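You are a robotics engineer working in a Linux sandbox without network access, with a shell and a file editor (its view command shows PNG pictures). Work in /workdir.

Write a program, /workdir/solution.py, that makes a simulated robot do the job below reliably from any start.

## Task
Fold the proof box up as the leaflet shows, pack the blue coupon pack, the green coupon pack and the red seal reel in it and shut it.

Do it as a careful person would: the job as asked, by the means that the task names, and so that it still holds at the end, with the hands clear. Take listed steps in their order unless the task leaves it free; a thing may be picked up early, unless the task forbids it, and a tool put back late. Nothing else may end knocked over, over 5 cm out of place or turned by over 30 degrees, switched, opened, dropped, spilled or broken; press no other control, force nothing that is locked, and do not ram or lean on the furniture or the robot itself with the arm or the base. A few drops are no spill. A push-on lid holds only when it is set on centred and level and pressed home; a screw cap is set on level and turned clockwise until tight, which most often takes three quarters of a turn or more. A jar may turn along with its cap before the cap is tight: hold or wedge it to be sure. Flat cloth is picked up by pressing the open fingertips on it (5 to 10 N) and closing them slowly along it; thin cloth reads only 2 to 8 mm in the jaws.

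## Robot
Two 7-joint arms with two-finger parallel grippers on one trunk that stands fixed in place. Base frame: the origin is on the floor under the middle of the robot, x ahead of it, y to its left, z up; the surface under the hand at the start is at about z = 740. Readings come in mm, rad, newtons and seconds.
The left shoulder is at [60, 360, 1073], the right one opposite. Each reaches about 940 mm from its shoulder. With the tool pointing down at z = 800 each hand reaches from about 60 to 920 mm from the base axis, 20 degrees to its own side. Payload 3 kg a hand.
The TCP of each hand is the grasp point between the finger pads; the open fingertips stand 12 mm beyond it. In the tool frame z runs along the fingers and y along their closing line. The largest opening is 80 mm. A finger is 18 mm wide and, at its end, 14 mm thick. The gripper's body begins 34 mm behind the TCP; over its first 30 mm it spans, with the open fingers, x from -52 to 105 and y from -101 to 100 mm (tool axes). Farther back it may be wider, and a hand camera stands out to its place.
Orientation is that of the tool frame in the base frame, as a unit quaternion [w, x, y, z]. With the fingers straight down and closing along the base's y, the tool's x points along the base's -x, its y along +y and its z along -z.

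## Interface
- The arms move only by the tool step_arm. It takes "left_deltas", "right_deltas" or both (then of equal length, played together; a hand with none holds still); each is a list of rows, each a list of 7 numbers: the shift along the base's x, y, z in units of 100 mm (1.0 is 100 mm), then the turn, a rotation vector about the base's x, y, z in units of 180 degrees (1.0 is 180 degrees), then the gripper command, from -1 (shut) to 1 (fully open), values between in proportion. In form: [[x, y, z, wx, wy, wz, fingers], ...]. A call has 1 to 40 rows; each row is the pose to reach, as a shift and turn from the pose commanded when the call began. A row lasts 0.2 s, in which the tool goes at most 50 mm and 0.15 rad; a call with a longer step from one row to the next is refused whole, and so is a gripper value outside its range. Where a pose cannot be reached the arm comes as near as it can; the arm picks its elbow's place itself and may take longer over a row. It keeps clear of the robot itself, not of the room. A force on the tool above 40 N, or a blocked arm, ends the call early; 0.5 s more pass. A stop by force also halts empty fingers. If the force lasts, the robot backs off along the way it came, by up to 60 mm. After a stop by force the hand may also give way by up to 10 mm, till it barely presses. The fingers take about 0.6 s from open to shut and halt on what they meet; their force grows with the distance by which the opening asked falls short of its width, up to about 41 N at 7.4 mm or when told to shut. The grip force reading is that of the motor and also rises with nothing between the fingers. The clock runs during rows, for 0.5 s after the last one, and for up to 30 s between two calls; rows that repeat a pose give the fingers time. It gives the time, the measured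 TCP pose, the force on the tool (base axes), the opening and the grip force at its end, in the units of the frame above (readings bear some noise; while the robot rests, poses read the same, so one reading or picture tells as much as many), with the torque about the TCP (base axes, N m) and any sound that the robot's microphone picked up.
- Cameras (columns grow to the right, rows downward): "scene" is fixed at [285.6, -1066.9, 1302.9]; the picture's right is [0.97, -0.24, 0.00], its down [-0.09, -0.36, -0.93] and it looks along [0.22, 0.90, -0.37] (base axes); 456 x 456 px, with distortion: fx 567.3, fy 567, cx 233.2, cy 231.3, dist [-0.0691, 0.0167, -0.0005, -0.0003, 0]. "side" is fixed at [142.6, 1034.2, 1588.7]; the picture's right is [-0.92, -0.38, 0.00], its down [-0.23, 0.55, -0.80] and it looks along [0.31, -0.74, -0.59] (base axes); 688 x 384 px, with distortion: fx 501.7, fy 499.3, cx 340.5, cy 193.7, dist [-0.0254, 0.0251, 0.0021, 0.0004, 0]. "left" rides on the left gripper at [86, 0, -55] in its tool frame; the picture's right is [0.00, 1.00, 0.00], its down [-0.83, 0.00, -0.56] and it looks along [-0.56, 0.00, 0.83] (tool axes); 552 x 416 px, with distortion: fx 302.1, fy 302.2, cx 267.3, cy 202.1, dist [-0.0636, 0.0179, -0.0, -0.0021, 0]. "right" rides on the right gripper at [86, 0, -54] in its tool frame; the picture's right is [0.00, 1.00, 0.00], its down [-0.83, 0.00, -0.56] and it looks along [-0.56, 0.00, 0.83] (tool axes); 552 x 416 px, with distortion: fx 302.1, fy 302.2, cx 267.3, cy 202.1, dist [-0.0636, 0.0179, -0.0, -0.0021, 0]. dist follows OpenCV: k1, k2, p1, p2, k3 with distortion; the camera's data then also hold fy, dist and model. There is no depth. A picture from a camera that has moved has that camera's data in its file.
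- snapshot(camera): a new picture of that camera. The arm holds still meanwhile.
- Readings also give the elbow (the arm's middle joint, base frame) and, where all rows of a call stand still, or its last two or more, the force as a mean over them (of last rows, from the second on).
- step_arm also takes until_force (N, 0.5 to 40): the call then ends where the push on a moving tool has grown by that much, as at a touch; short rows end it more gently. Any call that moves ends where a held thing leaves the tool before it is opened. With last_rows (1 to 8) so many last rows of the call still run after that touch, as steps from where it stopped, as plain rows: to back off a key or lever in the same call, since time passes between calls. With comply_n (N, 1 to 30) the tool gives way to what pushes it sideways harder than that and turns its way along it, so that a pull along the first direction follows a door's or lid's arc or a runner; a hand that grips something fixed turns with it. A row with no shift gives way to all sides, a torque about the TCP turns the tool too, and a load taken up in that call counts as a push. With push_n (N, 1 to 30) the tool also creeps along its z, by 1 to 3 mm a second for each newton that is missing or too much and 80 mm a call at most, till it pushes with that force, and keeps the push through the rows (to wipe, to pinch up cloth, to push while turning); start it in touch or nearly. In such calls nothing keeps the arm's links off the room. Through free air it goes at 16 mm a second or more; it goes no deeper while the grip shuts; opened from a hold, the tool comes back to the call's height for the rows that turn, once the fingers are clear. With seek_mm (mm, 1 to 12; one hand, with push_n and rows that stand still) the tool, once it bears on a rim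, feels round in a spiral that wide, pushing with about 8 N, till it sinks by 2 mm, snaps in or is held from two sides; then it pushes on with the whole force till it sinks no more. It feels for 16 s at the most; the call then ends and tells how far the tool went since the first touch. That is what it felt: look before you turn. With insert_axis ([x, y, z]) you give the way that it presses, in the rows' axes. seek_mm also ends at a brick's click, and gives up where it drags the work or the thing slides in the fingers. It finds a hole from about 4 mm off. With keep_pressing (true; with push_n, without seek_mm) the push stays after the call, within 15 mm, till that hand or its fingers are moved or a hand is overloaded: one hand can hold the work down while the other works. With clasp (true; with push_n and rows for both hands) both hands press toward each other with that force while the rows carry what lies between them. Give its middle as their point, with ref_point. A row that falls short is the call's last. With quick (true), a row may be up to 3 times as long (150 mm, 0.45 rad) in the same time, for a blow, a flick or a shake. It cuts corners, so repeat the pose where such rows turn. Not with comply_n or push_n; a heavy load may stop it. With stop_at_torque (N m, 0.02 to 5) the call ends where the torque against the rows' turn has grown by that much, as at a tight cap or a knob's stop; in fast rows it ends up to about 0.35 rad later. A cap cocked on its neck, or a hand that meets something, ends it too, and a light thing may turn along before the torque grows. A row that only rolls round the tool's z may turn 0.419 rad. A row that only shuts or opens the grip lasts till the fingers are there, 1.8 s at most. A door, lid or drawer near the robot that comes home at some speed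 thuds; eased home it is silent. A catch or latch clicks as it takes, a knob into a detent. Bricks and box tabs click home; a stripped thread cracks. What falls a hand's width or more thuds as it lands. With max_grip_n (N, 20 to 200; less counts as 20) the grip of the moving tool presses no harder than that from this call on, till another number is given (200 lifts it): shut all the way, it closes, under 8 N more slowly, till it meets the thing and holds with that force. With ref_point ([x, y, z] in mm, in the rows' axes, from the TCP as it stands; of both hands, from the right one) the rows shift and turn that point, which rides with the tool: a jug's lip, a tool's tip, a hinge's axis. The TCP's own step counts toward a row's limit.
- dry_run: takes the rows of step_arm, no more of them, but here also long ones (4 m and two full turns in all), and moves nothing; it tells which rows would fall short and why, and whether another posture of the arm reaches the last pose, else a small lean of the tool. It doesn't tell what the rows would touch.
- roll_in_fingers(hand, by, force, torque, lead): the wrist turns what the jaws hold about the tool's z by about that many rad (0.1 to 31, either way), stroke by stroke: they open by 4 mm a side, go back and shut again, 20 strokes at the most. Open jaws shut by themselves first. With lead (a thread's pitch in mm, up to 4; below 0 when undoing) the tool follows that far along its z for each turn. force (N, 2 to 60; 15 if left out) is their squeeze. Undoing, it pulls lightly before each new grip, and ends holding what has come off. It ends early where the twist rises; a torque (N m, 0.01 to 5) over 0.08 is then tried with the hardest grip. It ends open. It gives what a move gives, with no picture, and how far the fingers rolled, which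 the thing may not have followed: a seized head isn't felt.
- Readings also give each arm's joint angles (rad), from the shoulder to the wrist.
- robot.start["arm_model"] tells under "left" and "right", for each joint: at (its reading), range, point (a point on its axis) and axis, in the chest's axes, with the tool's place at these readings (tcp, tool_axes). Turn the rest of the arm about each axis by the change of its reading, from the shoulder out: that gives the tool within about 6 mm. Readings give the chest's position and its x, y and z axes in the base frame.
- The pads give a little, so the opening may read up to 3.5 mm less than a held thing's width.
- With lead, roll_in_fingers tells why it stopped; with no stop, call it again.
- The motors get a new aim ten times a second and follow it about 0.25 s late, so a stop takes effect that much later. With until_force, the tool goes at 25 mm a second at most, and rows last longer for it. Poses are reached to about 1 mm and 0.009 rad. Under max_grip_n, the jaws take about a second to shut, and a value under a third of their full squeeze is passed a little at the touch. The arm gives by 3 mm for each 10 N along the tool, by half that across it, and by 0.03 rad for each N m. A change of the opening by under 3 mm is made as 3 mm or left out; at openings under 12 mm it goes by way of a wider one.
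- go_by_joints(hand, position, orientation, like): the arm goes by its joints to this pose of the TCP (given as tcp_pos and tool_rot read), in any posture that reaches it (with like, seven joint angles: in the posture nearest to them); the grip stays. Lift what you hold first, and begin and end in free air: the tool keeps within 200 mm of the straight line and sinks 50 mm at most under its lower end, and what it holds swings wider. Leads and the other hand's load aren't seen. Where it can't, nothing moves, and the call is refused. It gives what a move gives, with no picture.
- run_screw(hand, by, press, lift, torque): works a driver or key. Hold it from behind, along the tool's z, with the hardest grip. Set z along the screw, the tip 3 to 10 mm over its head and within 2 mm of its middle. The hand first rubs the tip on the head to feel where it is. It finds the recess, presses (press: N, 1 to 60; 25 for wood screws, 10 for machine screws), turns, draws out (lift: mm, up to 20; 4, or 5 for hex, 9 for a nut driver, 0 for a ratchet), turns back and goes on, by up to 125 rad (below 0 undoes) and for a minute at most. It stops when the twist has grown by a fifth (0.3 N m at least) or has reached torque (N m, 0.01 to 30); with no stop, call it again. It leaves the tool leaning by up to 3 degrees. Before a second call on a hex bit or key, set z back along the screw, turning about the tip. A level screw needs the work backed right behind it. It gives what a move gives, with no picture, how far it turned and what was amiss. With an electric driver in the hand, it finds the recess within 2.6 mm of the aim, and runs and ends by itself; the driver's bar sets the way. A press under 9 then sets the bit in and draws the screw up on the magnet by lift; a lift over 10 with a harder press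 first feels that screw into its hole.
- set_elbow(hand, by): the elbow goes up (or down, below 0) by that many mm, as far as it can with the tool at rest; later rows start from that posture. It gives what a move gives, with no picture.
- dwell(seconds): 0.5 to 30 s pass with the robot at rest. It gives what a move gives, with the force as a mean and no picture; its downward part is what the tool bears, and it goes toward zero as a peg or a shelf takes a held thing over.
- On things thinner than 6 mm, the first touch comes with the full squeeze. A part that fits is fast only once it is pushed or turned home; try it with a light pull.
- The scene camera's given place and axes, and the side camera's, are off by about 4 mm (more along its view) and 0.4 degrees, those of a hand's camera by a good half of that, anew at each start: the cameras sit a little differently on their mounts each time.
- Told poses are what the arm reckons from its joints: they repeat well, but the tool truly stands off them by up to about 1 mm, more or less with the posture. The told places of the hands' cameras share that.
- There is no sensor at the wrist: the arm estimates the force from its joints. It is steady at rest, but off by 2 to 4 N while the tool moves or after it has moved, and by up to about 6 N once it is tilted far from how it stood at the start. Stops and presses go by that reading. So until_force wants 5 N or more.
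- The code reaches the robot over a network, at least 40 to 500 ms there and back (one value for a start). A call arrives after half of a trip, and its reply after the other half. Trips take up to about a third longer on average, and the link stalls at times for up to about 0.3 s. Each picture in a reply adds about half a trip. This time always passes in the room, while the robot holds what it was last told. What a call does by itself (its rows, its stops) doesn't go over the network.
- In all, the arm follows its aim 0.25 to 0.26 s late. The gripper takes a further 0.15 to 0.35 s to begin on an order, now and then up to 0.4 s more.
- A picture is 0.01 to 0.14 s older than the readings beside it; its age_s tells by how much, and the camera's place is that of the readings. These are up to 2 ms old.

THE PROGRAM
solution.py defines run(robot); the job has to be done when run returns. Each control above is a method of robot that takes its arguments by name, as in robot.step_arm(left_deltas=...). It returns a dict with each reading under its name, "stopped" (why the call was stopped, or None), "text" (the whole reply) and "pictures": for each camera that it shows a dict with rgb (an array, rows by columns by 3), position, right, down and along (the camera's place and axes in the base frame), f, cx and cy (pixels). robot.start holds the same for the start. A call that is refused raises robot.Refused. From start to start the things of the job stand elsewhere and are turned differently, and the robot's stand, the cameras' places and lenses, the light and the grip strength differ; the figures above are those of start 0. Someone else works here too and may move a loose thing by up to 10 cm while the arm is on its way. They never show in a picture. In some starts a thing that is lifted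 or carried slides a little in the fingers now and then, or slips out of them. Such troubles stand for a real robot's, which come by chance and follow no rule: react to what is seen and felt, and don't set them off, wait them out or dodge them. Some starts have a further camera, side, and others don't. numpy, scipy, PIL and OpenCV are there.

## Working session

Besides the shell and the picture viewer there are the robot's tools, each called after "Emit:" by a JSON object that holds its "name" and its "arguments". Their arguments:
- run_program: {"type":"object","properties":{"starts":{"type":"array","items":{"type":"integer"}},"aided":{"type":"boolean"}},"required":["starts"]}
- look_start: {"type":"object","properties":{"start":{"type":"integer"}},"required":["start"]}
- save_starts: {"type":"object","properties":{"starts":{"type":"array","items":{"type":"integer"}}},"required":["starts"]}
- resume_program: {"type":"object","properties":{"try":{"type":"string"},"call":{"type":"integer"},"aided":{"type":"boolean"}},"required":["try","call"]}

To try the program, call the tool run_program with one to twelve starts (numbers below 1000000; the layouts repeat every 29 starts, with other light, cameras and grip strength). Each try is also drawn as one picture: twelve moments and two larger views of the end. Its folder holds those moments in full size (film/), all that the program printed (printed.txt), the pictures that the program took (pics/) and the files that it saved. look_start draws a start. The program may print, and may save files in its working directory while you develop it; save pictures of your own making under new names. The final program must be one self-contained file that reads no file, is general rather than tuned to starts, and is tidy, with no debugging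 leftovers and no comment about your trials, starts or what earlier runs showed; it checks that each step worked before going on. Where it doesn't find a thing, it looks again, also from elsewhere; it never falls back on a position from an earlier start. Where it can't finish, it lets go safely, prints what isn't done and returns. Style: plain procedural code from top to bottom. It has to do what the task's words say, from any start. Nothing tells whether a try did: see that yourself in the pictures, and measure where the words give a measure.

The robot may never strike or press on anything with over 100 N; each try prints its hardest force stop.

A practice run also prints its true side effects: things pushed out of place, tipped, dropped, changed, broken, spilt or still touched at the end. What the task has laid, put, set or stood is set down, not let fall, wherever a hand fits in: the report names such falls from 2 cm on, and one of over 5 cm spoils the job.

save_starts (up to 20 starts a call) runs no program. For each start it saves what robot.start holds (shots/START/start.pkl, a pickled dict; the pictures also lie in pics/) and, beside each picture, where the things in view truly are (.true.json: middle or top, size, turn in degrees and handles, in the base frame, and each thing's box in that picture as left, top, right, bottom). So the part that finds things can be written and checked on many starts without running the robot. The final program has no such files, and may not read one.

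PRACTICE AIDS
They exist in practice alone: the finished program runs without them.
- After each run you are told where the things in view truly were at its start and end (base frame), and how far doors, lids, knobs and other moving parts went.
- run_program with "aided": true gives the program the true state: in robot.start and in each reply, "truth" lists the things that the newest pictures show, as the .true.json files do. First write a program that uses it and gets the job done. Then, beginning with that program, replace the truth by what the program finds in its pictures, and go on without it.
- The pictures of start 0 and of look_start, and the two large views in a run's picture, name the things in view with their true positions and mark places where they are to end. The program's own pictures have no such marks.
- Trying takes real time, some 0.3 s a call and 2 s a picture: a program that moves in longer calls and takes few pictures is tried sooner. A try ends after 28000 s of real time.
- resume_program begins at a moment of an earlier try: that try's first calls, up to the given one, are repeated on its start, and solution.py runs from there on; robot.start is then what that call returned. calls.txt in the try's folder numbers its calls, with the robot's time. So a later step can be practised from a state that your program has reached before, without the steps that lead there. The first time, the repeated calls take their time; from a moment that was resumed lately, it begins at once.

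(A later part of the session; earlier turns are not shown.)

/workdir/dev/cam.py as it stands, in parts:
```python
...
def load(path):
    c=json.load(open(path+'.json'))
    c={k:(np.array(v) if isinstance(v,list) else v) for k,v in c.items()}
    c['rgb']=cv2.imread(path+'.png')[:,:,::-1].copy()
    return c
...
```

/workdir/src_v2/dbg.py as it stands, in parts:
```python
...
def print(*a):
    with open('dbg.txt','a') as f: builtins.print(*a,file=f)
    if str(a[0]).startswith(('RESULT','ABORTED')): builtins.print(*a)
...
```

```bash
cd /workdir && for s in 155 156 157 161 162 163; do echo "== $s"; grep -v "sight\|TROUBLE\|injected\|^stock\|take_stock" runs/137_start$s/dbg.txt | sed "s/('//g; s/', /:/g; s/)//g" | cut -c1-190; done
```

```text
== 155
#61 slide_box: [ 509.2 -114.1   -3.5] err [-0.   0.5  0.1] |  | TRUE 
#71 slide_box: [ 503.4 -114.2   -0.7] err [-0.2  0.4  0.2] |  | TRUE 
#84 calibrate_cameras: [ 504.  -112.9   -0.6] err [0.4 1.7 0.3] |  | TRUE 
  INJECT #98 [fold_lengthwise:1023, fold:1000, pry:970] row 1/1 
#109 persist: [ 508.6 -112.3   -0.2] err [0.2 2.1 0.1] | ns=32 | TRUE rs=2
  #128 go_by_joints right 
#130 fold_side/fold_lengthwise: [ 510.  -111.8   -0.2] err [0.5 1.8 0.3] | ns=0 | TRUE 
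  INJECT #153 [fold_lengthwise:1023, fold:1003] row 2/2 rs=29
#164 persist: [ 515.1 -110.2   -0.4] err [0.6 1.7 0.4] | ns=12 | TRUE rs=10
#174 slide_box: [ 502.8 -114.2   -0.1] err [0.4 1.7 0.2] | ns=10 | TRUE 
  INJECT #177 [fold_lengthwise:1022, hold:921] row 1/2 rs=10
#188 persist: [ 502.6 -114.2   -0.1] err [0.3 1.7 0.2] | ns=10 | TRUE 
RESULT the near side is not up; the box is not folded, packed or shut
== 156
#36 slide_box: [ 556.4 -114.    -0.3] err [-1.2  1.5 -0. ] |  | TRUE 
#49 calibrate_cameras: [ 557.8 -114.9   -0.5] err [ 0.2  0.6 -0.2] |  | TRUE 
  #77 go_by_joints left 
#79 fold_side/fold_lengthwise: [ 559.7 -113.9   -0.6] err [ 0.2  0.6 -0.2] | ns=87 | TRUE lbe=-11 lfe=-11 ls=86
  INJECT #88 [fold_lengthwise:1023, fold:1000, pry:962] row 1/1 lbe=-11 lfe=-11 ls=86
  #98 go_by_joints left 
#100 persist: [ 559.2 -114.1   -0.6] err [ 0.5  0.5 -0.2] | ns=87 fs=-1 | TRUE 
#130 fold_side/fold_lengthwise: [ 557.7 -115.6   -0.9] err [ 0.5  0.8 -0.2] | ns=87 fs=86 | TRUE rbe=-9 rfe=-9 rs=85
  INJECT #148 [turn_ear_in:1063] row 9/11 lbe=96 ls=84 rbe=162 rfe=-9 rs=90
#159 persist: [ 572.6 -123.8   -1.5] err [ 0.4  0.6 -0.1] | ns=-72 fs=78 | TRUE lbe=95 ls=84 rbe=92 rs=77
#169 slide_box: [ 558.1 -113.8    0. ] err [ 0.4  0.9 -0.2] | ns=-67 fs=78 | TRUE 
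#203 fold_ears: [ 558.8 -114.1    0.1] err [ 0.4  0.6 -0.2] | ns=-69 fs=86 | TRUE lbe=97 lfe=84 ls=86 rfe=82 rs=85
#229 fold_ears: [ 560.3 -114.1    0.5] err [ 0.4  0.7 -0.1] | ns=-69 fs=86 | TRUE 
#255 fold_ears: [ 562.5 -113.9    0.7] err [ 0.3  0.7 -0.1] | ns=-70 fs=86 | TRUE 
RESULT the ears are not in; the box is not folded, packed or shut
== 157
#22 slide_box: [ 559.4 -116.3    1. ] err [-1.2  1.1 -0.1] |  | TRUE 
#35 calibrate_cameras: [ 561.7 -115.8    1.1] err [1.1 1.6 0. ] |  | TRUE 
  INJECT #56 [fold_lengthwise:1023, fold:1003] row 1/2 ls=11
#67 persist: [ 566.2 -114.6    1. ] err [0.8 1.9 0. ] | ns=31 | TRUE 
  INJECT #83 [fold_lengthwise:1023, fold:1009] row 2/4 ls=1
#87 fold_side/fold_lengthwise: [ 567.2 -114.2    1. ] err [ 0.8  1.4 -0. ] | ns=-2 | TRUE 
  #116 go_by_joints left 
#118 fold_side/fold_lengthwise: [ 568.9 -113.4    0.7] err [1.1 1.3 0. ] | ns=87 | TRUE lbe=-11 lfe=-11 ls=86
#128 slide_box: [ 560.8 -113.8    0.5] err [1.2 1.6 0.2] | ns=87 | TRUE 
#157 fold_side/fold_lengthwise: [ 560.7 -115.1    0.4] err [1.2 1.5 0.1] | ns=87 fs=86 | TRUE rbe=-10 rfe=-10 rs=86
#199 fold_ears: [ 564.6 -115.3    0.9] err [1.1 1.4 0. ] | ns=88 fs=87 | TRUE lbe=96 lfe=84 rbe=93 rfe=85
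#226 raise_front: [ 564.8 -115.3    0.7] err [1.1 1.6 0. ] | fw=18 ns=88 fs=87 | TRUE fw=13 wt=10
  #240 [426] roll_front/squeeze_front/faulty stopped in row 8 (right hand: the held thing left the tool; the commanded pose is now the measured  r:[566.0, -198.0, 761.0], [-0.4, 0.9, 0.5]
  #244 [434] roll_front/latch/faulty stopped in row 12 (right hand: the force on the tool changed by as much as was asked; the commanded heard: click, click r:[567.0, -198.0, 758.0], [-0.3, 
#252 roll_front: [ 564.7 -113.7    0.8] err [1.4 1.  0.2] |  | TRUE fw=89 iw=90 lfe=90 ls=89 rfe=90 rs=89 wt=89
  #275 back_wall_seen 60 true 68 17.8
  #278 back_wall_seen 85 true 90 16.5
  #289 go_by_joints left 
#291 fold_back_wall: [ 566.1 -114.8    0.8] err [1.4 1.3 0.1] | bw=-1 lid=7 | TRUE lid=5
  INJECT #300 [fold_lengthwise:1023, fold:1000, pry:962] row 1/1 iw=89 lbe=95 ls=89 lid=3 lf=1 rbe=92 rfe=90 rs=89
#311 persist: [ 564.8 -114.5   -0.3] err [1.2 0.8 0.1] | bw=-2 lid=8 nw=30 | TRUE 
#331 fold_wing/fold_lengthwise: [ 565.5 -114.9   -0.4] err [1.2 1.  0.3] | bw=-2 lid=9 nw=28 | TRUE 
  INJECT #343 [fold_lengthwise:1023, fold:1003] row 2/2 bw=1 iw=89 lbe=95 ls=89 lid=2 lf=1 rbe=92 rfe=90 rs=89
#354 persist: [ 565.  -114.2   -1.6] err [1.3 0.9 0.2] | bw=-2 lid=9 nw=28 | TRUE 
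  #374 go_by_joints right 
#376 fold_wing/fold_lengthwise: [ 565.8 -114.4   -1.6] err [ 1.4  1.  -0.1] | bw=-1 lid=9 nw=26 | TRUE 
RESULT the lid's near wing is not folded; the box is not packed or shut
== 161
#54 slide_box: [ 507.2 -111.1   -0.5] err [ 0.7 -0.8 -0. ] |  | TRUE 
#67 calibrate_cameras: [ 506.8 -110.    -0.5] err [0.4 0.3 0. ] |  | TRUE 
#97 fold_side/fold_lengthwise: [ 508.6 -110.2   -0.6] err [0.5 0.3 0.2] | ns=87 | TRUE lbe=-11 lfe=-11 ls=86
  INJECT #105 [fold_lengthwise:1023, fold:1000, pry:955] row 2/6 lbe=-11 lfe=-11 ls=86
  #115 go_by_joints left 
#117 persist: [ 507.  -111.    -0.6] err [ 0.5 -0.2  0.2] | ns=87 fs=-1 | TRUE 
  INJECT #133 [fold_lengthwise:1023, fold:1000, pry:980] row 1/1 lbe=-11 lfe=-11 ls=86 rs=8
#144 persist: [ 501.1 -110.9   -0.5] err [ 0.3 -0.   0.2] | ns=86 fs=63 | TRUE 
#162 fold_side/fold_lengthwise: [ 501.2 -111.3   -0.5] err [0.4 0.4 0.1] | ns=87 fs=0 | TRUE 
  INJECT #173 [fold_lengthwise:1023, fold:1000, pry:970] row 5/5 lbe=-11 lfe=-11 ls=86 rs=2
  #183 go_by_joints left 
#185 persist: [ 498.3 -111.9   -0.6] err [ 0.4 -0.   0.2] | ns=87 fs=64 | TRUE 
RESULT the far side is not up; the box is not folded, packed or shut
== 162
#39 slide_box: [ 571.3 -120.     3.9] err [1.3 0.2 0.1] |  | TRUE 
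#49 slide_box: [ 564.1 -114.7    0.7] err [0.9 0.2 0.1] |  | TRUE 
#62 calibrate_cameras: [ 564.2 -115.8    0.5] err [ 1.  -0.9 -0.1] |  | TRUE 
  #92 go_by_joints left 
#94 fold_side/fold_lengthwise: [ 565.5 -115.3    0.4] err [ 0.7 -0.5 -0.2] | ns=87 | TRUE lbe=-11 lfe=-11 ls=86
  INJECT #111 [fold_lengthwise:1023, fold:1000, pry:982] row 1/2 lbe=-11 lfe=-11 ls=86 rs=7
#122 persist: [ 560.  -116.4    0. ] err [ 0.7 -0.5 -0.2] | ns=86 fs=62 | TRUE 
#140 fold_side/fold_lengthwise: [ 559.9 -117.1   -0.1] err [ 0.7 -0.3 -0.1] | ns=86 fs=0 | TRUE 
  INJECT #161 [fold_lengthwise:1023, fold:1003] row 1/2 lbe=-11 lfe=-11 ls=86 rs=27
  #171 go_by_joints left 
#173 persist: [ 552.4 -118.1   -0.7] err [ 0.7 -0.3 -0.3] | ns=86 fs=54 | TRUE rs=11
#191 fold_side/fold_lengthwise: [ 552.  -118.5   -0.8] err [ 0.8 -0.6 -0.2] | ns=86 fs=10 | TRUE 
RESULT the far side is not up; the box is not folded, packed or shut
== 163
#39 slide_box: [ 572.  -113.    -1.1] err [ 0.6 -0.5 -0.1] |  | TRUE 
#52 calibrate_cameras: [ 570.5 -112.6   -1.3] err [-1.  -0.1 -0.3] |  | TRUE 
  INJECT #73 [fold_lengthwise:1023, fold:1000, pry:982] row 2/2 ls=6
#84 persist: [ 574.1 -111.3   -1.7] err [-1.1  0.1 -0.2] | ns=32 | TRUE 
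#104 fold_side/fold_lengthwise: [ 575.5 -111.1   -1.8] err [-0.9 -0.5 -0.3] | ns=-2 | TRUE 
  INJECT #124 [fold_lengthwise:1023, fold:1000, pry:981] row 1/2 ls=6
#135 persist: [ 578.9 -109.8   -1.6] err [-1.   0.1 -0.3] | ns=32 | TRUE 
#155 fold_side/fold_lengthwise: [ 580.3 -109.5   -1.7] err [-0.9 -0.1 -0.2] | ns=-2 | TRUE 
RESULT the near side is not up; the box is not folded, packed or shut
```

```bash
cd /workdir && ls dev/ && ls runs/137_start161 runs/137_start161/pics | head -30 && grep -l "log.pkl" dev/*.py && python3 -c "
import pickle
L=pickle.load(open('runs/137_start161/log.pkl','rb')); print(len(L)); print([(l['call'],l['cam'][0],l['who'][-25:]) for l in L][-14:])"
```

```text
a.png
b.png
c.png
cam.py
e1.py
e2.py
e2_front.py
e3.py
e4.py
e5.py
ears.py
geo.py
lay.py
lib0.py
lib1.py
lib2.py
lib3.py
lib4.py
lib5.py
lib5t.py
m.py
m1.png
m2.png
mont.py
off.py
p3_steps_084.py
parkmap.py
scene.py
si.py
si2.py
sum.sh
t_ear.py
t_earvis.py
t_edge.py
t_find.py
t_size.py
top.py
v1.py
v2.py
v3.py
v4.py
wingmap.py
runs/137_start161:
calls.txt
dbg.txt
film
film.png
log.pkl
pics
printed.txt
solution.py
states.pkl

runs/137_start161/pics:
000_left.json
000_left.png
000_right.json
000_right.png
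000_scene.json
000_scene.png
000_side.json
000_side.png
002_left.json
002_left.png
003_right.json
003_right.png
005_left.json
005_left.png
006_right.json
006_right.png
009_left.json
009_left.png
dev/ears.py
dev/off.py
dev/t_ear.py
32
[(62, 'l', 'persist/calibrate_cameras'), (63, 'r', 'persist/calibrate_cameras'), (66, 'l', 'ate_cameras/locate/locate'), (67, 'r', 'ate_cameras/locate/locate'), (96, 'l', '_lengthwise/locate/locate'), (97, 'r', '_lengthwise/locate/locate'), (116, 'l', 'persist/locate/locate'), (117, 'r', 'persist/locate/locate'), (143, 'l', 'persist/locate/locate'), (144, 'r', 'persist/locate/locate'), (161, 'l', '_lengthwise/locate/locate'), (162, 'r', '_lengthwise/locate/locate'), (184, 'l', 'persist/locate/locate'), (185, 'r', 'persist/locate/locate')]
```

```bash
cd /workdir && f=$(grep -l "log.pkl" dev/*.py | head -3); for x in $f; do echo "--- $x"; head -40 $x; done
```

```text
--- dev/ears.py
import pickle,sys,glob
for d in sorted(glob.glob('runs/%s_start*'%sys.argv[1])):
    try: L=pickle.load(open(d+'/log.pkl','rb'))
    except Exception as e: continue
    out=[];last={}
    for e in L:
        if not e['truth']: continue
        for t in e['truth']:
            n=t['name'].replace('proof box ','')
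            if n in sys.argv[2:]:
                k=''.join(x[0] for x in n.split()); v=round(t['now'],1)
                if abs(v-last.get(k,0))>0.6: out.append(f"{e['call']}:{k}={v}"); last[k]=v
    print(d[5:],' '.join(out))
--- dev/off.py
# offline helpers: exec the program parts, rebuild views from a run's log
import pickle,glob,os,sys,time,json
for f in ('p1_motion','p2_vision','p3_steps'):
    if os.path.exists(f'/workdir/src/{f}.py'): exec(open(f'/workdir/src/{f}.py').read())
np.set_printoptions(suppress=True,precision=1,linewidth=170)
def rundir(n,s=None): return glob.glob(f'/workdir/runs/{n:03d}_start{s if s is not None else "*"}')[0]
def reset(m=1):
    S.mirror=np.array([1.,m,1.]); S.mount={LEFT:np.zeros(6),RIGHT:np.zeros(6)}; S.grey={}; S.box=np.zeros(3)
def loadlog(d):
    log=[e for e in pickle.load(open(d+'/log.pkl','rb')) if e['cam']!='scene']
    fs=sorted((f for f in glob.glob(d+'/pics/*.png') if not os.path.basename(f).startswith('000') and 'scene' not in f),key=lambda f:int(os.path.basename(f).split('_')[0]))
    for e,f in zip(log,fs[-len(log):]): e['file']=f
    return log
def mkview(e,colour=True):
    S.reply=e['reply']; shot=dict(e['pic'],rgb=cv2.imread(e['file'])[:,:,::-1]); h=arm(e['cam'])
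    v=view_from(shot,e['cam'],(*measured(h),opening(h)))
    if e['cam'] not in S.grey: S.grey[e['cam']]=commonest_tint(v)
    return coloured(v)
NAMES={'front wall':'front wall','wall top':'wall top','inner wall':'inner wall','back wall':'back wall','lid':'lid','flap':'lid flap'}
def truthof(es):
    T={}
    for e in es:
        for t in e['truth'] or []: T[t['name'].replace('proof box ','')]=t
    return T
PIV={'right side':(91.5,0),'left side':(-91.5,0),'front wall':(0,-86.5),'back wall':(0,86.5)}
def tbox(T):
    m=S.mirror[1]
    P=[(0,0)] if 'proof box' in T else []; Q=[T['proof box']['centre'][:2]] if P else []
    for n in PIV:
        if n in T: P.append(PIV[n]); Q.append(T[n]['pivot'][:2])
    if 'lid' in T and abs(T.get('back wall',{'now':9})['now'])<3: P.append((0,134.5)); Q.append(T['lid']['pivot'][:2])
    if 'lid flap' in T and abs(T['lid flap']['pivot'][2]-741.5)<8: P.append((0,297.7)); Q.append(T['lid flap']['pivot'][:2])
    if len(P)<3: return np.full(3,np.nan)
    P=np.array(P,float)@[1,1j]; Q=np.array(Q,float)@[1,1j]
    e=np.sum((Q-Q.mean())*np.conj(P-P.mean())); e/=abs(e); o=Q.mean()-e*P.mean(); yaw=np.degrees(np.angle(e))
    if m<0: yaw=(180-yaw+180)%360-180
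    return np.array([o.real,o.imag*m,yaw])
def tangles(T):
    a={n:0. for n in PANELS}
    for n,k in NAMES.items():
--- dev/t_ear.py
import pickle,glob,sys,re
for d in sorted(sum([glob.glob('runs/%s_start*'%r) for r in sys.argv[1:]],[])):
    L=pickle.load(open(d+'/log.pkl','rb')); cur={}; out=[]; prev=''
    for e in L:
        for t in e['truth'] or []:
            n=t['name'].replace('proof box ','')
            if n in ('left back ear','right back ear'): cur[n[0]]=round(t['now'],1)
        w=e['who']
        if 'back_wall_seen' in w and 'back_wall_seen' not in prev: out.append(str(before))
        if 'back_wall_seen' not in w: before=(cur.get('l'),cur.get('r'))
        prev=w
    bw=re.findall(r'back_wall_seen (\d+) true (\S+) (\S+)',open(d+'/dbg.txt').read())
    print(d[5:],*out,[f'{b}/{c}' for a,b,c in bw])
```

```bash
cd /workdir && cat build.sh && wc -l src/*.py && cat src/p1_motion.py
```

```text
#!/bin/sh
cd /workdir
if [ "$1" = final ]; then cat src/p1_motion.py src/p2_vision.py src/p3_steps.py src/p4_run.py > solution.py
else cat src/p1_motion.py src/p2_vision.py src/p3_steps.py src/p4_run.py src/dbg.py src/$1.py > solution.py; fi
python3 -m py_compile solution.py; python3 -m pyflakes solution.py 2>/dev/null | grep -v 'redefinition\|multiple' | head
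  156 src/dbg.py
  232 src/p1_motion.py
  350 src/p2_vision.py
  797 src/p3_steps.py
  134 src/p4_run.py
    7 src/t1.py
    2 src/t2.py
   10 src/t3.py
   17 src/t3_reopen.py
   20 src/t4.py
   20 src/t5.py
 1745 total
"""Folds the proof box from its flat blank, packs the coupon packs and the reel in it and shuts it.

Work frame: the base frame, moved up to the table top and mirrored if need be so that the
blank's lid lies to the left. Box frame: origin in the middle of the box's bottom, Y toward
the lid, X away from the robot. Lengths are in mm, angles in degrees, forces in newtons.
A pose is (TCP position, tool axes, opening) in the work frame.
"""
import re
from contextlib import suppress
from types import SimpleNamespace

import cv2
import numpy as np
from scipy.optimize import least_squares
from scipy.spatial.transform import Rotation

TABLE_Z = 740.0
UP = np.array([0.0, 0.0, 1.0])
LEFT, RIGHT = "left", "right"
TIP = (0, 0, 12)
CAMERA = (86, 0, -55)
EASY_POSTURE = [0.2, 0.15, 0.2, 2.1, 0.1, 1.1, 0.4]

S = SimpleNamespace()


class Trouble(Exception):
    """A step did not go as it should."""


# ---------------------------------------------------------------- frames

def toward(angle):
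    return np.array([np.cos(np.radians(angle)), np.sin(np.radians(angle)), 0.0])


def turn(axis, angle):
    return Rotation.from_rotvec(np.asarray(axis, float) * np.radians(angle)).as_matrix()


def cos_sin(angle):
    return np.cos(np.radians(angle)), np.sin(np.radians(angle))


def tool(heading, lean_to=0, lean=0):
    """Fingers down, camera toward `heading`, the hand's body leaning toward `lean_to`."""
    x = toward(heading)
    return turn(toward(lean_to + 90), lean) @ np.column_stack([x, np.cross(-UP, x), -UP])


def on_table(point, axes, width, at=TIP):
    """The pose that puts the tool's point `at` on a point of the work frame."""
    return np.asarray(point, float) - axes @ np.asarray(at, float), axes, width


def from_box(points, box=None):
    x, y, yaw = S.box if box is None else box
    return np.asarray(points, float) @ turn(UP, yaw).T + [x, y, 0]


def to_box(points, box=None):
    x, y, yaw = S.box if box is None else box
    return (np.asarray(points, float) - [x, y, 0]) @ turn(UP, yaw)


def on_box(point, axes, width, at=TIP):
    """As on_table, with the point and the axes given in the box frame."""
    return on_table(from_box(point), turn(UP, S.box[2]) @ axes, width, at)


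def arm(hand):
    """The real arm behind a hand of the work frame."""
    return hand if S.mirror[1] > 0 else other(hand)


def measured(hand):
    w, x, y, z = S.reply[arm(hand) + "_tool_rot"]
    axes = Rotation.from_quat([x, y, z, w]).as_matrix() * np.outer(S.mirror, S.mirror)
    return (np.array(S.reply[arm(hand) + "_tcp_pos"]) - UP * TABLE_Z) * S.mirror, axes


def force(hand):
    return np.array(S.reply[arm(hand) + "_force"]) * S.mirror


def opening(hand):
    return S.reply[arm(hand) + "_width"]


def tip(hand, at=TIP):
    """Where a point of the tool is, in the box frame."""
    position, axes = measured(hand)
    return to_box(position + axes @ np.asarray(at, float))


def resync(hand):
    S.aim[hand] = (*measured(hand), S.aim[hand][2])


def shifted(hand, shift=(0, 0, 0), width=None):
    """The hand's present aim, shifted along the box's axes."""
    position, axes, now = S.aim[hand]
    return position + turn(UP, S.box[2]) @ np.asarray(shift, float), axes, now if width is None else width


def set_mirror(sign):
    widths = {arm(hand): S.aim[hand][2] for hand in S.aim}
    S.mirror = np.array([1.0, sign, 1.0])
    S.aim = {hand: (*measured(hand), widths[arm(hand)]) for hand in S.aim}


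# ---------------------------------------------------------------- moves

def rows_along(ways, step, swing):
    """Cuts each hand's way into rows, so that the hands pass their waypoints together."""
    count = max(len(way) for way in ways.values())
    ways = {hand: [S.aim[hand]] + way + way[-1:] * (count - len(way)) for hand, way in ways.items()}
    rows = {hand: [] for hand in ways}
    for i in range(count):
        turns = {hand: Rotation.from_matrix(way[i + 1][1] @ way[i][1].T).as_rotvec() for hand, way in ways.items()}
        parts = max(max(np.linalg.norm(way[i + 1][0] - way[i][0]) / step, np.linalg.norm(turns[hand]) / swing)
                    for hand, way in ways.items())
        parts = max(1, int(np.ceil(parts - 1e-6)))
        for hand, way in ways.items():
            (p0, axes, w0), (p1, _, w1) = way[i], way[i + 1]
            for t in np.arange(1, parts + 1) / parts:
                turned = Rotation.from_rotvec(turns[hand] * t).as_matrix() @ axes
                rows[hand].append((p0 + (p1 - p0) * t, turned, w0 + (w1 - w0) * t))
    return rows


def row_for(hand, pose):
    position, axes, width = pose
    spin = Rotation.from_matrix(axes @ S.aim[hand][1].T).as_rotvec() * S.mirror * S.mirror[1]
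    grip = np.clip(width / 40 - 1, -1, 1)
    return [float(v) for v in (*((position - S.aim[hand][0]) * S.mirror / 100), *(spin / np.pi), grip)]


def heading_of(hand, axes):
    """Where the camera points, counted so that the wrist can turn from any one value to another."""
    least = -61 if hand == LEFT else 61
    return (np.degrees(np.arctan2(axes[1, 0], axes[0, 0])) - least) % 360 + least


def move(ways, step=40, swing=0.14, **options):
    """Plays the ways of one or both hands. Tells whether a touch that was asked for ended it."""
    for hand, way in ways.items():
        now, then = heading_of(hand, S.aim[hand][1]), heading_of(hand, way[0][1])
        if abs(then - now) > 150:
            go(hand, (S.aim[hand][0], tool((now + then) / 2), S.aim[hand][2]))
    rows = rows_along(ways, step, swing)
    for first in range(0, max(map(len, rows.values())), 40):
        part = {hand: poses[first:first + 40] for hand, poses in rows.items()}
        deltas = {arm(hand) + "_deltas": [row_for(hand, pose) for pose in poses] for hand, poses in part.items()}
        try:
            S.reply = S.robot.step_arm(**deltas, **options)
        except S.robot.Refused as refusal:
            raise Trouble(f"a move was refused: {refusal}")
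        stopped, short = S.reply["stopped"], "out of reach" in S.reply["text"]
        S.clicks += S.reply["text"].count("click")
        for hand, poses in part.items():
            S.aim[hand] = poses[-1]
            if stopped or short or "push_n" in options:
                resync(hand)
        if stopped and "as much as was asked" in stopped:
            return True
        if stopped and "left the tool" in stopped and not S.held:  # card that was squeezed has given way
            at = first + int((re.findall(r"row (\d+)", stopped) or [len(part[hand])])[0])
            return at < len(rows[hand]) and move({hand: poses[at:] for hand, poses in rows.items()}, step, swing, **options)
        if stopped or short:
            raise Trouble(stopped or "a pose is out of reach")
    return False


def go(hand, *poses, **options):
    return move({hand: list(poses)}, **options)


def touch(hand, pose, push=6, step=1.5):
    return go(hand, pose, until_force=push, step=step)


def wait(seconds):
    S.reply = S.robot.dwell(seconds=seconds)


def grip(hand, width, **options):
    go(hand, *[shifted(hand, width=width)] * 3, **options)


def press(hand):
    """Bears down on what the hand touches, and keeps doing so while the other hand works."""
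    go(hand, *[shifted(hand)] * 3, push_n=22, keep_pressing=True, insert_axis=[0, 0, -1])


def let_up(hand):
    """Ends a press. A stop by force ends it just as well."""
    with suppress(Trouble):
        go(hand, shifted(hand, UP * 17), step=5)
    resync(hand)


def rise(hand, height):
    go(hand, shifted(hand, UP * max(0, height - tip(hand)[2])))


def straighten_arms():
    """An arm that has wound itself up would swing its elbow into the other one's way."""
    for hand in (LEFT, RIGHT):
        side = arm(hand)
        joints = S.reply[side + "_joint angles"]
        if abs(joints[0] - joints[2]) > 0.6:
            try:
                S.reply = S.robot.go_by_joints(hand=side, position=S.reply[side + "_tcp_pos"],
                                               orientation=S.reply[side + "_tool_rot"], like=EASY_POSTURE)
            except S.robot.Refused:
                with suppress(S.robot.Refused):
                    S.reply = S.robot.set_elbow(hand=side, by=250)
            resync(hand)


def viewpoint(point, heading, lean, width=80):
    """The pose with the hand's camera at a point; at a lean of 34 it looks straight down."""
    return on_table(point, tool(heading, heading + 180, lean), width, CAMERA)


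def from_shoulder(hand, place):
    return np.asarray(place)[..., :2] - (60, 360 if hand == LEFT else -360)


def other(hand):
    return RIGHT if hand == LEFT else LEFT
```

```bash
cd /workdir && cat src/p2_vision.py
```

```text
# ---------------------------------------------------------------- the blank

CARD = 3.0


def both(outline):
    """An outline that is symmetric about the box's Y axis, from its half at X > 0."""
    return outline + [(-x, y) for x, y in reversed(outline)]


def panels_of_blank():
    """name: (parent, point on the crease, direction away from the crease, convex outline when flat)"""
    panels = {
        "bottom": (None, (0, 0), 0, both([(91.5, -86.5), (91.5, 86.5)])),
        "front wall": ("bottom", (0, -86.5), 270, both([(91.5, -134.5), (91.5, -86.5)])),
        "wall top": ("front wall", (0, -134.5), 270, both([(88, -141.3), (88, -134.5)])),
        "inner wall": ("wall top", (0, -141.3), 270, both([(85.5, -187.3), (88.3, -141.3)])),
        "back wall": ("bottom", (0, 86.5), 90, both([(91.5, 86.5), (91.5, 134.5)])),
        "lid": ("back wall", (0, 134.5), 90, both([(87, 134.5), (87, 297.7)])),
        "flap": ("lid", (0, 297.7), 90, both([(82, 297.7), (70, 336.5)])),
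    }
    for name, sign in (("near", -1), ("far", 1)):
        out = 90 - 90 * sign
        half = {
            "side": ("bottom", (91.5, 0), out, [(91.5, -83), (139.5, -83), (139.5, 83), (91.5, 83)]),
            "front ear": (name + " side", (115, -83), 270,
                          [(94, -83), (94, -143), (127, -143), (137.5, -125), (137.5, -83)]),
            "back ear": (name + " side", (115, 83), 90,
                         [(94, 83), (94, 137.3), (127, 137.3), (137.5, 121), (137.5, 83)]),
            "wing": ("lid", (87, 0), out,
                     [(87, 138), (102, 147), (115, 161.5), (124, 179), (127, 192), (127, 275), (87, 290.5)]),
            "tab": ("inner wall", (0, -186.5), 270, [(31, -186.5), (34, -190.3), (66, -190.3), (69, -186.5)]),
        }
        for part, (parent, (x, y), away, outline) in half.items():
            panels[f"{name} {part}"] = (parent, (sign * x, y), away, [(sign * u, v) for u, v in outline])
    return panels


PANELS = panels_of_blank()
PRISMS = {name: np.array([(x, y, z) for z in (0, CARD) for x, y in panel[3]], float) for name, panel in PANELS.items()}


def fold_up(box, angles):
    """For each panel the rotation and shift from the flat blank to where it is in the work frame."""
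    placed = {"bottom": (turn(UP, box[2]), np.array([box[0], box[1], 0.0]))}
    for name, (parent, (x, y), away, _) in PANELS.items():
        if parent:
            rotation, shift = placed[parent]
            crease = np.array([x, y, CARD / 2])
            bent = rotation @ turn(toward(away - 90), angles[name]) if angles[name] else rotation
            placed[name] = (bent, shift + rotation @ crease - bent @ crease)
    return placed


# ---------------------------------------------------------------- pictures

def view_from(shot, camera, hand_pose):
    view = SimpleNamespace(camera=camera, rgb=np.asarray(shot["rgb"], np.float32),
                           position=(np.array(shot["position"]) - UP * TABLE_Z) * S.mirror,
                           axes=np.array([shot["right"], shot["down"], shot["along"]]) * S.mirror,
                           focal=np.array([shot["f"], shot.get("fy", shot["f"])]),
                           centre=np.array([shot["cx"], shot["cy"]]), lens=shot.get("dist", [0] * 5))
    position, axes, width = hand_pose
    view.clear = np.ones(view.rgb.shape[:2], np.uint8)
    for sign in (-1, 1):
        finger = [(x, sign * (width / 2 + y), z) for x, y, z in
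                  ((10, -1, 12), (10, 15, 12), (-10, -1, 12), (-10, -1, -8), (-18, 8, -36), (12, 16, -8), (12, 38, -30))]
        corners = pixels(view, position + np.array(finger) @ axes.T)
        cv2.fillConvexPoly(view.clear, cv2.convexHull(np.int32(corners)), 0)
    view.clear = cv2.erode(view.clear, np.ones((15, 15), np.uint8))
    return view


def look(hand):
    camera = arm(hand)
    view = view_from(S.robot.snapshot(camera=camera)["pictures"][camera], camera, (*measured(hand), opening(hand)))
    if camera not in S.grey:
        S.grey[camera] = commonest_tint(view)
    return coloured(view)


def commonest_tint(view):
    """The tint of the bare table, which is grey, in this camera."""
    rgb = cv2.blur(view.rgb, (5, 5))[view.clear > 0] + 2
    tints = np.log(rgb[:, [0, 2]] / rgb[:, [1]])
    counts = np.histogram2d(*tints.T, bins=61, range=[[-0.305, 0.305]] * 2)[0]
    red, blue = np.unravel_index(cv2.GaussianBlur(counts, (0, 0), 1.5).argmax(), counts.shape)
    return np.exp(np.array([red - 30, 0, blue - 30], np.float32) / 100)


def coloured(view):
    """Adds the colours as logarithms, free of the camera's tint, and how far each pixel is brown card."""
    view.log = np.log(cv2.GaussianBlur(view.rgb, (0, 0), 0.7) / S.grey[view.camera] + 2)
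    red, green, blue = np.moveaxis(view.log, -1, 0)
    view.card = np.clip((red - blue - 0.12) / 0.3, 0, 1) * (red - green < 0.55)
    return view


def pinhole(view, points, mount=None):
    """Where points of the work frame fall in the camera, at unit depth."""
    mount = S.mount[view.camera] if mount is None else mount
    seen = (np.asarray(points, float) - view.position) @ view.axes.T
    seen = seen + mount[:3] + np.cross(np.radians(mount[3:]), seen)
    return seen[..., :2] / np.maximum(seen[..., 2:], 1.0)


def through_lens(view, flat):
    k1, k2, p1, p2, k3 = view.lens
    x, y = np.moveaxis(np.clip(flat, -1.5, 1.5), -1, 0)
    r2 = x * x + y * y
    gain = 1 + k1 * r2 + k2 * r2 ** 2 + k3 * r2 ** 3
    bent = [x * gain + 2 * p1 * x * y + p2 * (r2 + 2 * x * x), y * gain + p1 * (r2 + 2 * y * y) + 2 * p2 * x * y]
    return np.stack(bent, -1) * view.focal + view.centre


def pixels(view, points):
    return through_lens(view, pinhole(view, points))


def sample(image, at):
    at = np.float32(at)
    return cv2.remap(image, at[..., 0], at[..., 1], cv2.INTER_LINEAR)


def grid(xs, ys, z):
    return np.stack(np.broadcast_arrays(xs[:, None], ys[None, :], z), -1)


def from_above(views, points, layer):
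    """The mean of a layer of the views at a grid of points; NaN where none of them sees the point."""
    total, count = 0.0, 0.0
    for view in views:
        at = pixels(view, points)
        seen = sample(np.float32(view.clear), at) > 0.99
        total = total + sample(np.float32(layer(view)), at) * seen
        count = count + seen
    return np.where(count > 0, total / np.maximum(count, 1), np.nan)


# ---------------------------------------------------------------- finding the box

def search_box(views, angles, middle, spread):
    """The pose within `spread` of `middle` at which the box's outline from above matches best."""
    cell, half = 5.0, 75
    xs, ys = np.arange(100, 1000, cell), np.arange(-800, 800, cell)
    points = grid(xs, ys, CARD)
    card = from_above(views, points, lambda view: view.card)
    card = np.pad(np.float32(np.nan_to_num(2 * card - 1)), half)
    allowed = np.uint8(np.all(abs(points[..., :2] - middle[:2]) < spread[:2], axis=-1))
    best = (-np.inf, None)
    for yaw in middle[2] + np.arange(-spread[2], spread[2], 3):
        shape = np.zeros((2 * half + 1,) * 2, np.float32)
        for name, (rotation, shift) in fold_up((0, 0, yaw), angles).items():
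            corners = (PRISMS[name] @ rotation.T + shift)[:, [1, 0]] / cell + half
            cv2.fillConvexPoly(shape, cv2.convexHull(np.int32(corners * 16)), 1, shift=4)
        rim = cv2.dilate(shape, np.ones((9, 9), np.uint8)) - shape
        pattern = shape / shape.sum() - rim / rim.sum()
        _, score, _, (j, i) = cv2.minMaxLoc(cv2.matchTemplate(card, pattern, cv2.TM_CCORR), allowed)
        best = max(best, (score, np.array([xs[i], ys[j], yaw], float)), key=lambda found: found[0])
    return best[1]


def outline_of(view, placed):
    """The panels' outlines in the camera, and the mask that they fill at `scale` pixels a unit."""
    scale, middle = 300, 400
    mask, hulls = np.zeros((2 * middle, 2 * middle), np.uint8), {}
    for name, (rotation, shift) in placed.items():
        flat = np.clip(pinhole(view, PRISMS[name] @ rotation.T + shift), -20, 20)
        order = cv2.convexHull(np.float32(flat), returnPoints=False).ravel()
        hulls[name] = (order, flat)
        cv2.fillConvexPoly(mask, np.int32((flat[order] * scale + middle) * 16), 1, shift=4)
    return hulls, lambda flat: sample(mask, flat * scale + middle)


def edges_seen(view, placed, reach):
    """Points on the box's outline, each with the card's edge found within `reach` pixels of it."""
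    hulls, covered = outline_of(view, placed)
    names, points, normals = [], [], []
    for name, (order, flat) in hulls.items():
        for a, b in zip(order, np.roll(order, -1)):
            along = flat[b] - flat[a]
            count = min(int(np.linalg.norm(along) * view.focal[0] / 6), 60)
            for t in (np.arange(count) + 0.5) / max(count, 1):
                names.append(name)
                points.append(PRISMS[name][a] * (1 - t) + PRISMS[name][b] * t)
                normals.append(np.array([along[1], -along[0]]) / np.linalg.norm(along))
    names, points, normals = np.array(names), np.array(points), np.array(normals)
    flat = pinhole(view, place_points(names, points, placed))
    offsets = np.arange(-reach - 4, reach + 4.1, 0.5)
    lines = flat[:, None] + normals[:, None] * offsets[:, None] / view.focal[0]
    at = through_lens(view, lines)
    close = abs(offsets) <= 5
    usable = ~covered(lines)[:, (offsets >= 2) & close].any(1) & sample(view.clear, at)[:, close].all(1)
    card = sample(view.card, at)
    kernel = np.concatenate([np.ones(8), [0], -np.ones(8)]) / 8
    drop = np.lib.stride_tricks.sliding_window_view(card, 17, axis=1) @ kernel
    peak = (drop - 0.15 * abs(offsets[8:-8]) / reach).argmax(1)
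    rows = np.arange(len(peak))
    window = card[rows[:, None], peak[:, None] + np.arange(17)]
    found = usable & (drop[rows, peak] > 0.55) & (peak > 0) & (peak < drop.shape[1] - 1)
    offset = offsets[peak] - 0.25 + 0.5 * window.sum(1)
    target = flat + normals * offset[:, None] / view.focal[0]
    return SimpleNamespace(view=view, names=names[found], points=points[found], normals=normals[found],
                           target=target[found], expected=usable.sum())


def place_points(names, points, placed):
    result = np.empty_like(points)
    for name in np.unique(names):
        rotation, shift = placed[name]
        result[names == name] = points[names == name] @ rotation.T + shift
    return result


def misses(edges, placed, mount=None):
    flat = pinhole(edges.view, place_points(edges.names, edges.points, placed), mount)
    return ((flat - edges.target) * edges.normals).sum(1) * edges.view.focal[0]


def fit_box(views, box, angles, loose=(), calibrate=False):
    """Fits the box's pose and its `loose` creases to the views, and if asked the cameras' mounts.

    Gives the pose, the angles and the share of the outline that was found where it should be.
    """
    cameras = sorted({view.camera for view in views}) if calibrate else []
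    guess = np.concatenate([box, [angles[name] for name in loose], np.zeros(6 * len(cameras))])
    spread = np.array([100, 100, 100] + [6] * len(loose) + [0.5, 0.5, 0.7, 0.05, 0.05, 0.05] * len(cameras))

    def unpack(values):
        mounts = dict(zip(cameras, values[3 + len(loose):].reshape(-1, 6)))
        return values[:3], {**angles, **dict(zip(loose, values[3:]))}, mounts

    def residuals(values, softness):
        pose, bends, mounts = unpack(values)
        placed = fold_up(pose, bends)
        errors = np.concatenate([misses(edges, placed, mounts.get(edges.view.camera)) for edges in found])
        errors = np.sign(errors) * softness * np.sqrt(np.log1p((errors / softness) ** 2))
        return np.concatenate([errors, (values - guess) / spread])

    values = guess
    for reach in (22, 10, 4):
        placed = fold_up(*unpack(values)[:2])
        found = [edges_seen(view, placed, reach) for view in views]
        if sum(len(edges.names) for edges in found) < 30:
            return box, angles, 0.0
        values = least_squares(residuals, values, args=(reach / 4,), x_scale=np.minimum(spread, 1), max_nfev=12).x
        S.mount.update(unpack(values)[2])
    pose, bends, _ = unpack(values)
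    good = sum((abs(misses(edges, fold_up(pose, bends))) < 2).sum() for edges in found)
    return pose, bends, good / sum(edges.expected for edges in found)


def likeliest(views, choices):
    """Of several settings for some creases, the one whose outline agrees best with the views."""
    across = np.stack(np.meshgrid(np.arange(-1, 1, 0.008), np.arange(-0.7, 0.7, 0.008)), -1)
    scores = np.array([-0.2 * sum(abs(S.angles[name] - angle) for name, angle in choice.items()) for choice in choices])
    for view in views:
        at = through_lens(view, across)
        evidence = (2 * sample(view.card, at) - 1) * sample(view.clear, at)
        for i, choice in enumerate(choices):
            covered = outline_of(view, fold_up(S.box, {**S.angles, **choice}))[1]
            scores[i] += (evidence * covered(across)).sum()
    return choices[scores.argmax()]


def roughness(view):
    light = view.log[..., 1]
    return cv2.GaussianBlur(abs(light - cv2.GaussianBlur(light, (0, 0), 2)), (0, 0), 1.5)


def ear_seen(views, name):
    """An ear's angle. It stands in front of other card, so it is told by the flutes along its top edge."""
    x, y = np.sign(PANELS[name][1])
    top = np.array([(137.5 * x, along * y, CARD / 2) for along in np.arange(95, 121, 1.5)])
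    angles = np.arange(-25, 126, 2)
    placed = [fold_up(S.box, {**S.angles, name: angle})[name] for angle in angles]
    seen = from_above(views, np.array([top @ rotation.T + shift for rotation, shift in placed]), roughness)
    return float(angles[np.nan_to_num(seen).mean(1).argmax()])


# ---------------------------------------------------------------- finding the other things

ITEMS = {"blue coupon pack": SimpleNamespace(channel=2, width=48, radius=54, seat=(15, 41)),
         "green coupon pack": SimpleNamespace(channel=1, width=48, radius=54, seat=(27, -25)),
         "red seal reel": SimpleNamespace(channel=0, width=52, radius=27, seat=(-53, -16))}
ITEM_HEIGHT = 21.5
CELL = 4.0
XS, YS = np.arange(160, 960, CELL), np.arange(-760, 760, CELL)


def colour_of(view, name):
    """How far each pixel has the item's colour, from 0 to 1."""
    red, green, blue = np.moveaxis(view.log, -1, 0)
    lead = (red - green - 0.2, np.minimum(green - red, 3 * (green - blue)), np.minimum(blue - red, 2 * (blue - green)))
    return np.clip((lead[ITEMS[name].channel] - 0.15) / 0.3, 0, 1)


def warmth(view):
    return view.log[..., 0] - view.log[..., 2]


def search_item(views, name):
    """The item's rough place: a patch of its colour and size that is not part of something larger."""
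    points = grid(XS, YS, ITEM_HEIGHT)
    maps = np.nan_to_num([from_above([view], points, lambda v: colour_of(v, name)) for view in views])
    grey = abs(from_above(views, points, warmth)) < 0.1
    joined = cv2.morphologyEx(np.uint8(maps.max(0) > 0.6), cv2.MORPH_CLOSE, np.ones((5, 5), np.uint8))
    count, labels, stats, _ = cv2.connectedComponentsWithStats(joined)
    best = (0, None)
    for label in range(1, count):
        area = stats[label, cv2.CC_STAT_AREA] * CELL ** 2
        if 400 < area < 6500:
            weight = maps.sum(0) * (labels == label)
            middle = (points[..., :2] * weight[..., None]).sum((0, 1)) / weight.sum()
            ring = abs(np.linalg.norm(points[..., :2] - middle, axis=-1) - 75) < 15
            surround = max(grey[ring].mean(), float(np.all(abs(to_box([*middle, 0])[:2] - (0, 110)) < (130, 230))))
            best = max(best, (surround * min(area, 1500), middle), key=lambda found: found[0])
    return best[1] if best[0] > 200 else None


def table_edge(views):
    """How far ahead the table begins: where the pictures brighten along their whole width, from floor to top."""
    xs = np.arange(210, 560, 2.0)
    points = grid(xs, YS[abs(YS) < 480], 0)
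    light = np.hstack([from_above([view], points, lambda v: np.where(v.card > 0.3, np.nan, v.log[..., 2])) for view in views])
    step = np.ma.median(np.ma.masked_invalid(light[8:] - light[:-8]), axis=1).filled(0)
    if step.max() < 0.15:
        raise Trouble("the table's edge was not found")
    return xs[step.argmax() + 4]


def footprint(box, x_half, y_from, y_to):
    """Each cell's distance from a rectangle in the box frame."""
    x, y, _ = np.moveaxis(to_box(grid(XS, YS, 0), box), -1, 0)
    return np.hypot(np.maximum(abs(x) - x_half, 0), np.maximum(np.maximum(y_from - y, y - y_to), 0))


def distance_from(place):
    return np.linalg.norm(grid(XS, YS, 0)[..., :2] - place, axis=-1)


def clutter(views):
    """The cells of the table that are taken up by things that have no part in the job."""
    taken = ~(abs(from_above(views, grid(XS, YS, 0), warmth)) < 0.1)
    taken &= (footprint(S.box, 140, -191, 337) > 10) & (XS[:, None] > S.edge + 10)
    for name, place in S.places.items():
        taken &= distance_from(place) > ITEMS[name].radius + 25
    return cv2.morphologyEx(np.uint8(taken), cv2.MORPH_OPEN, np.ones((5, 5), np.uint8)) > 0
```

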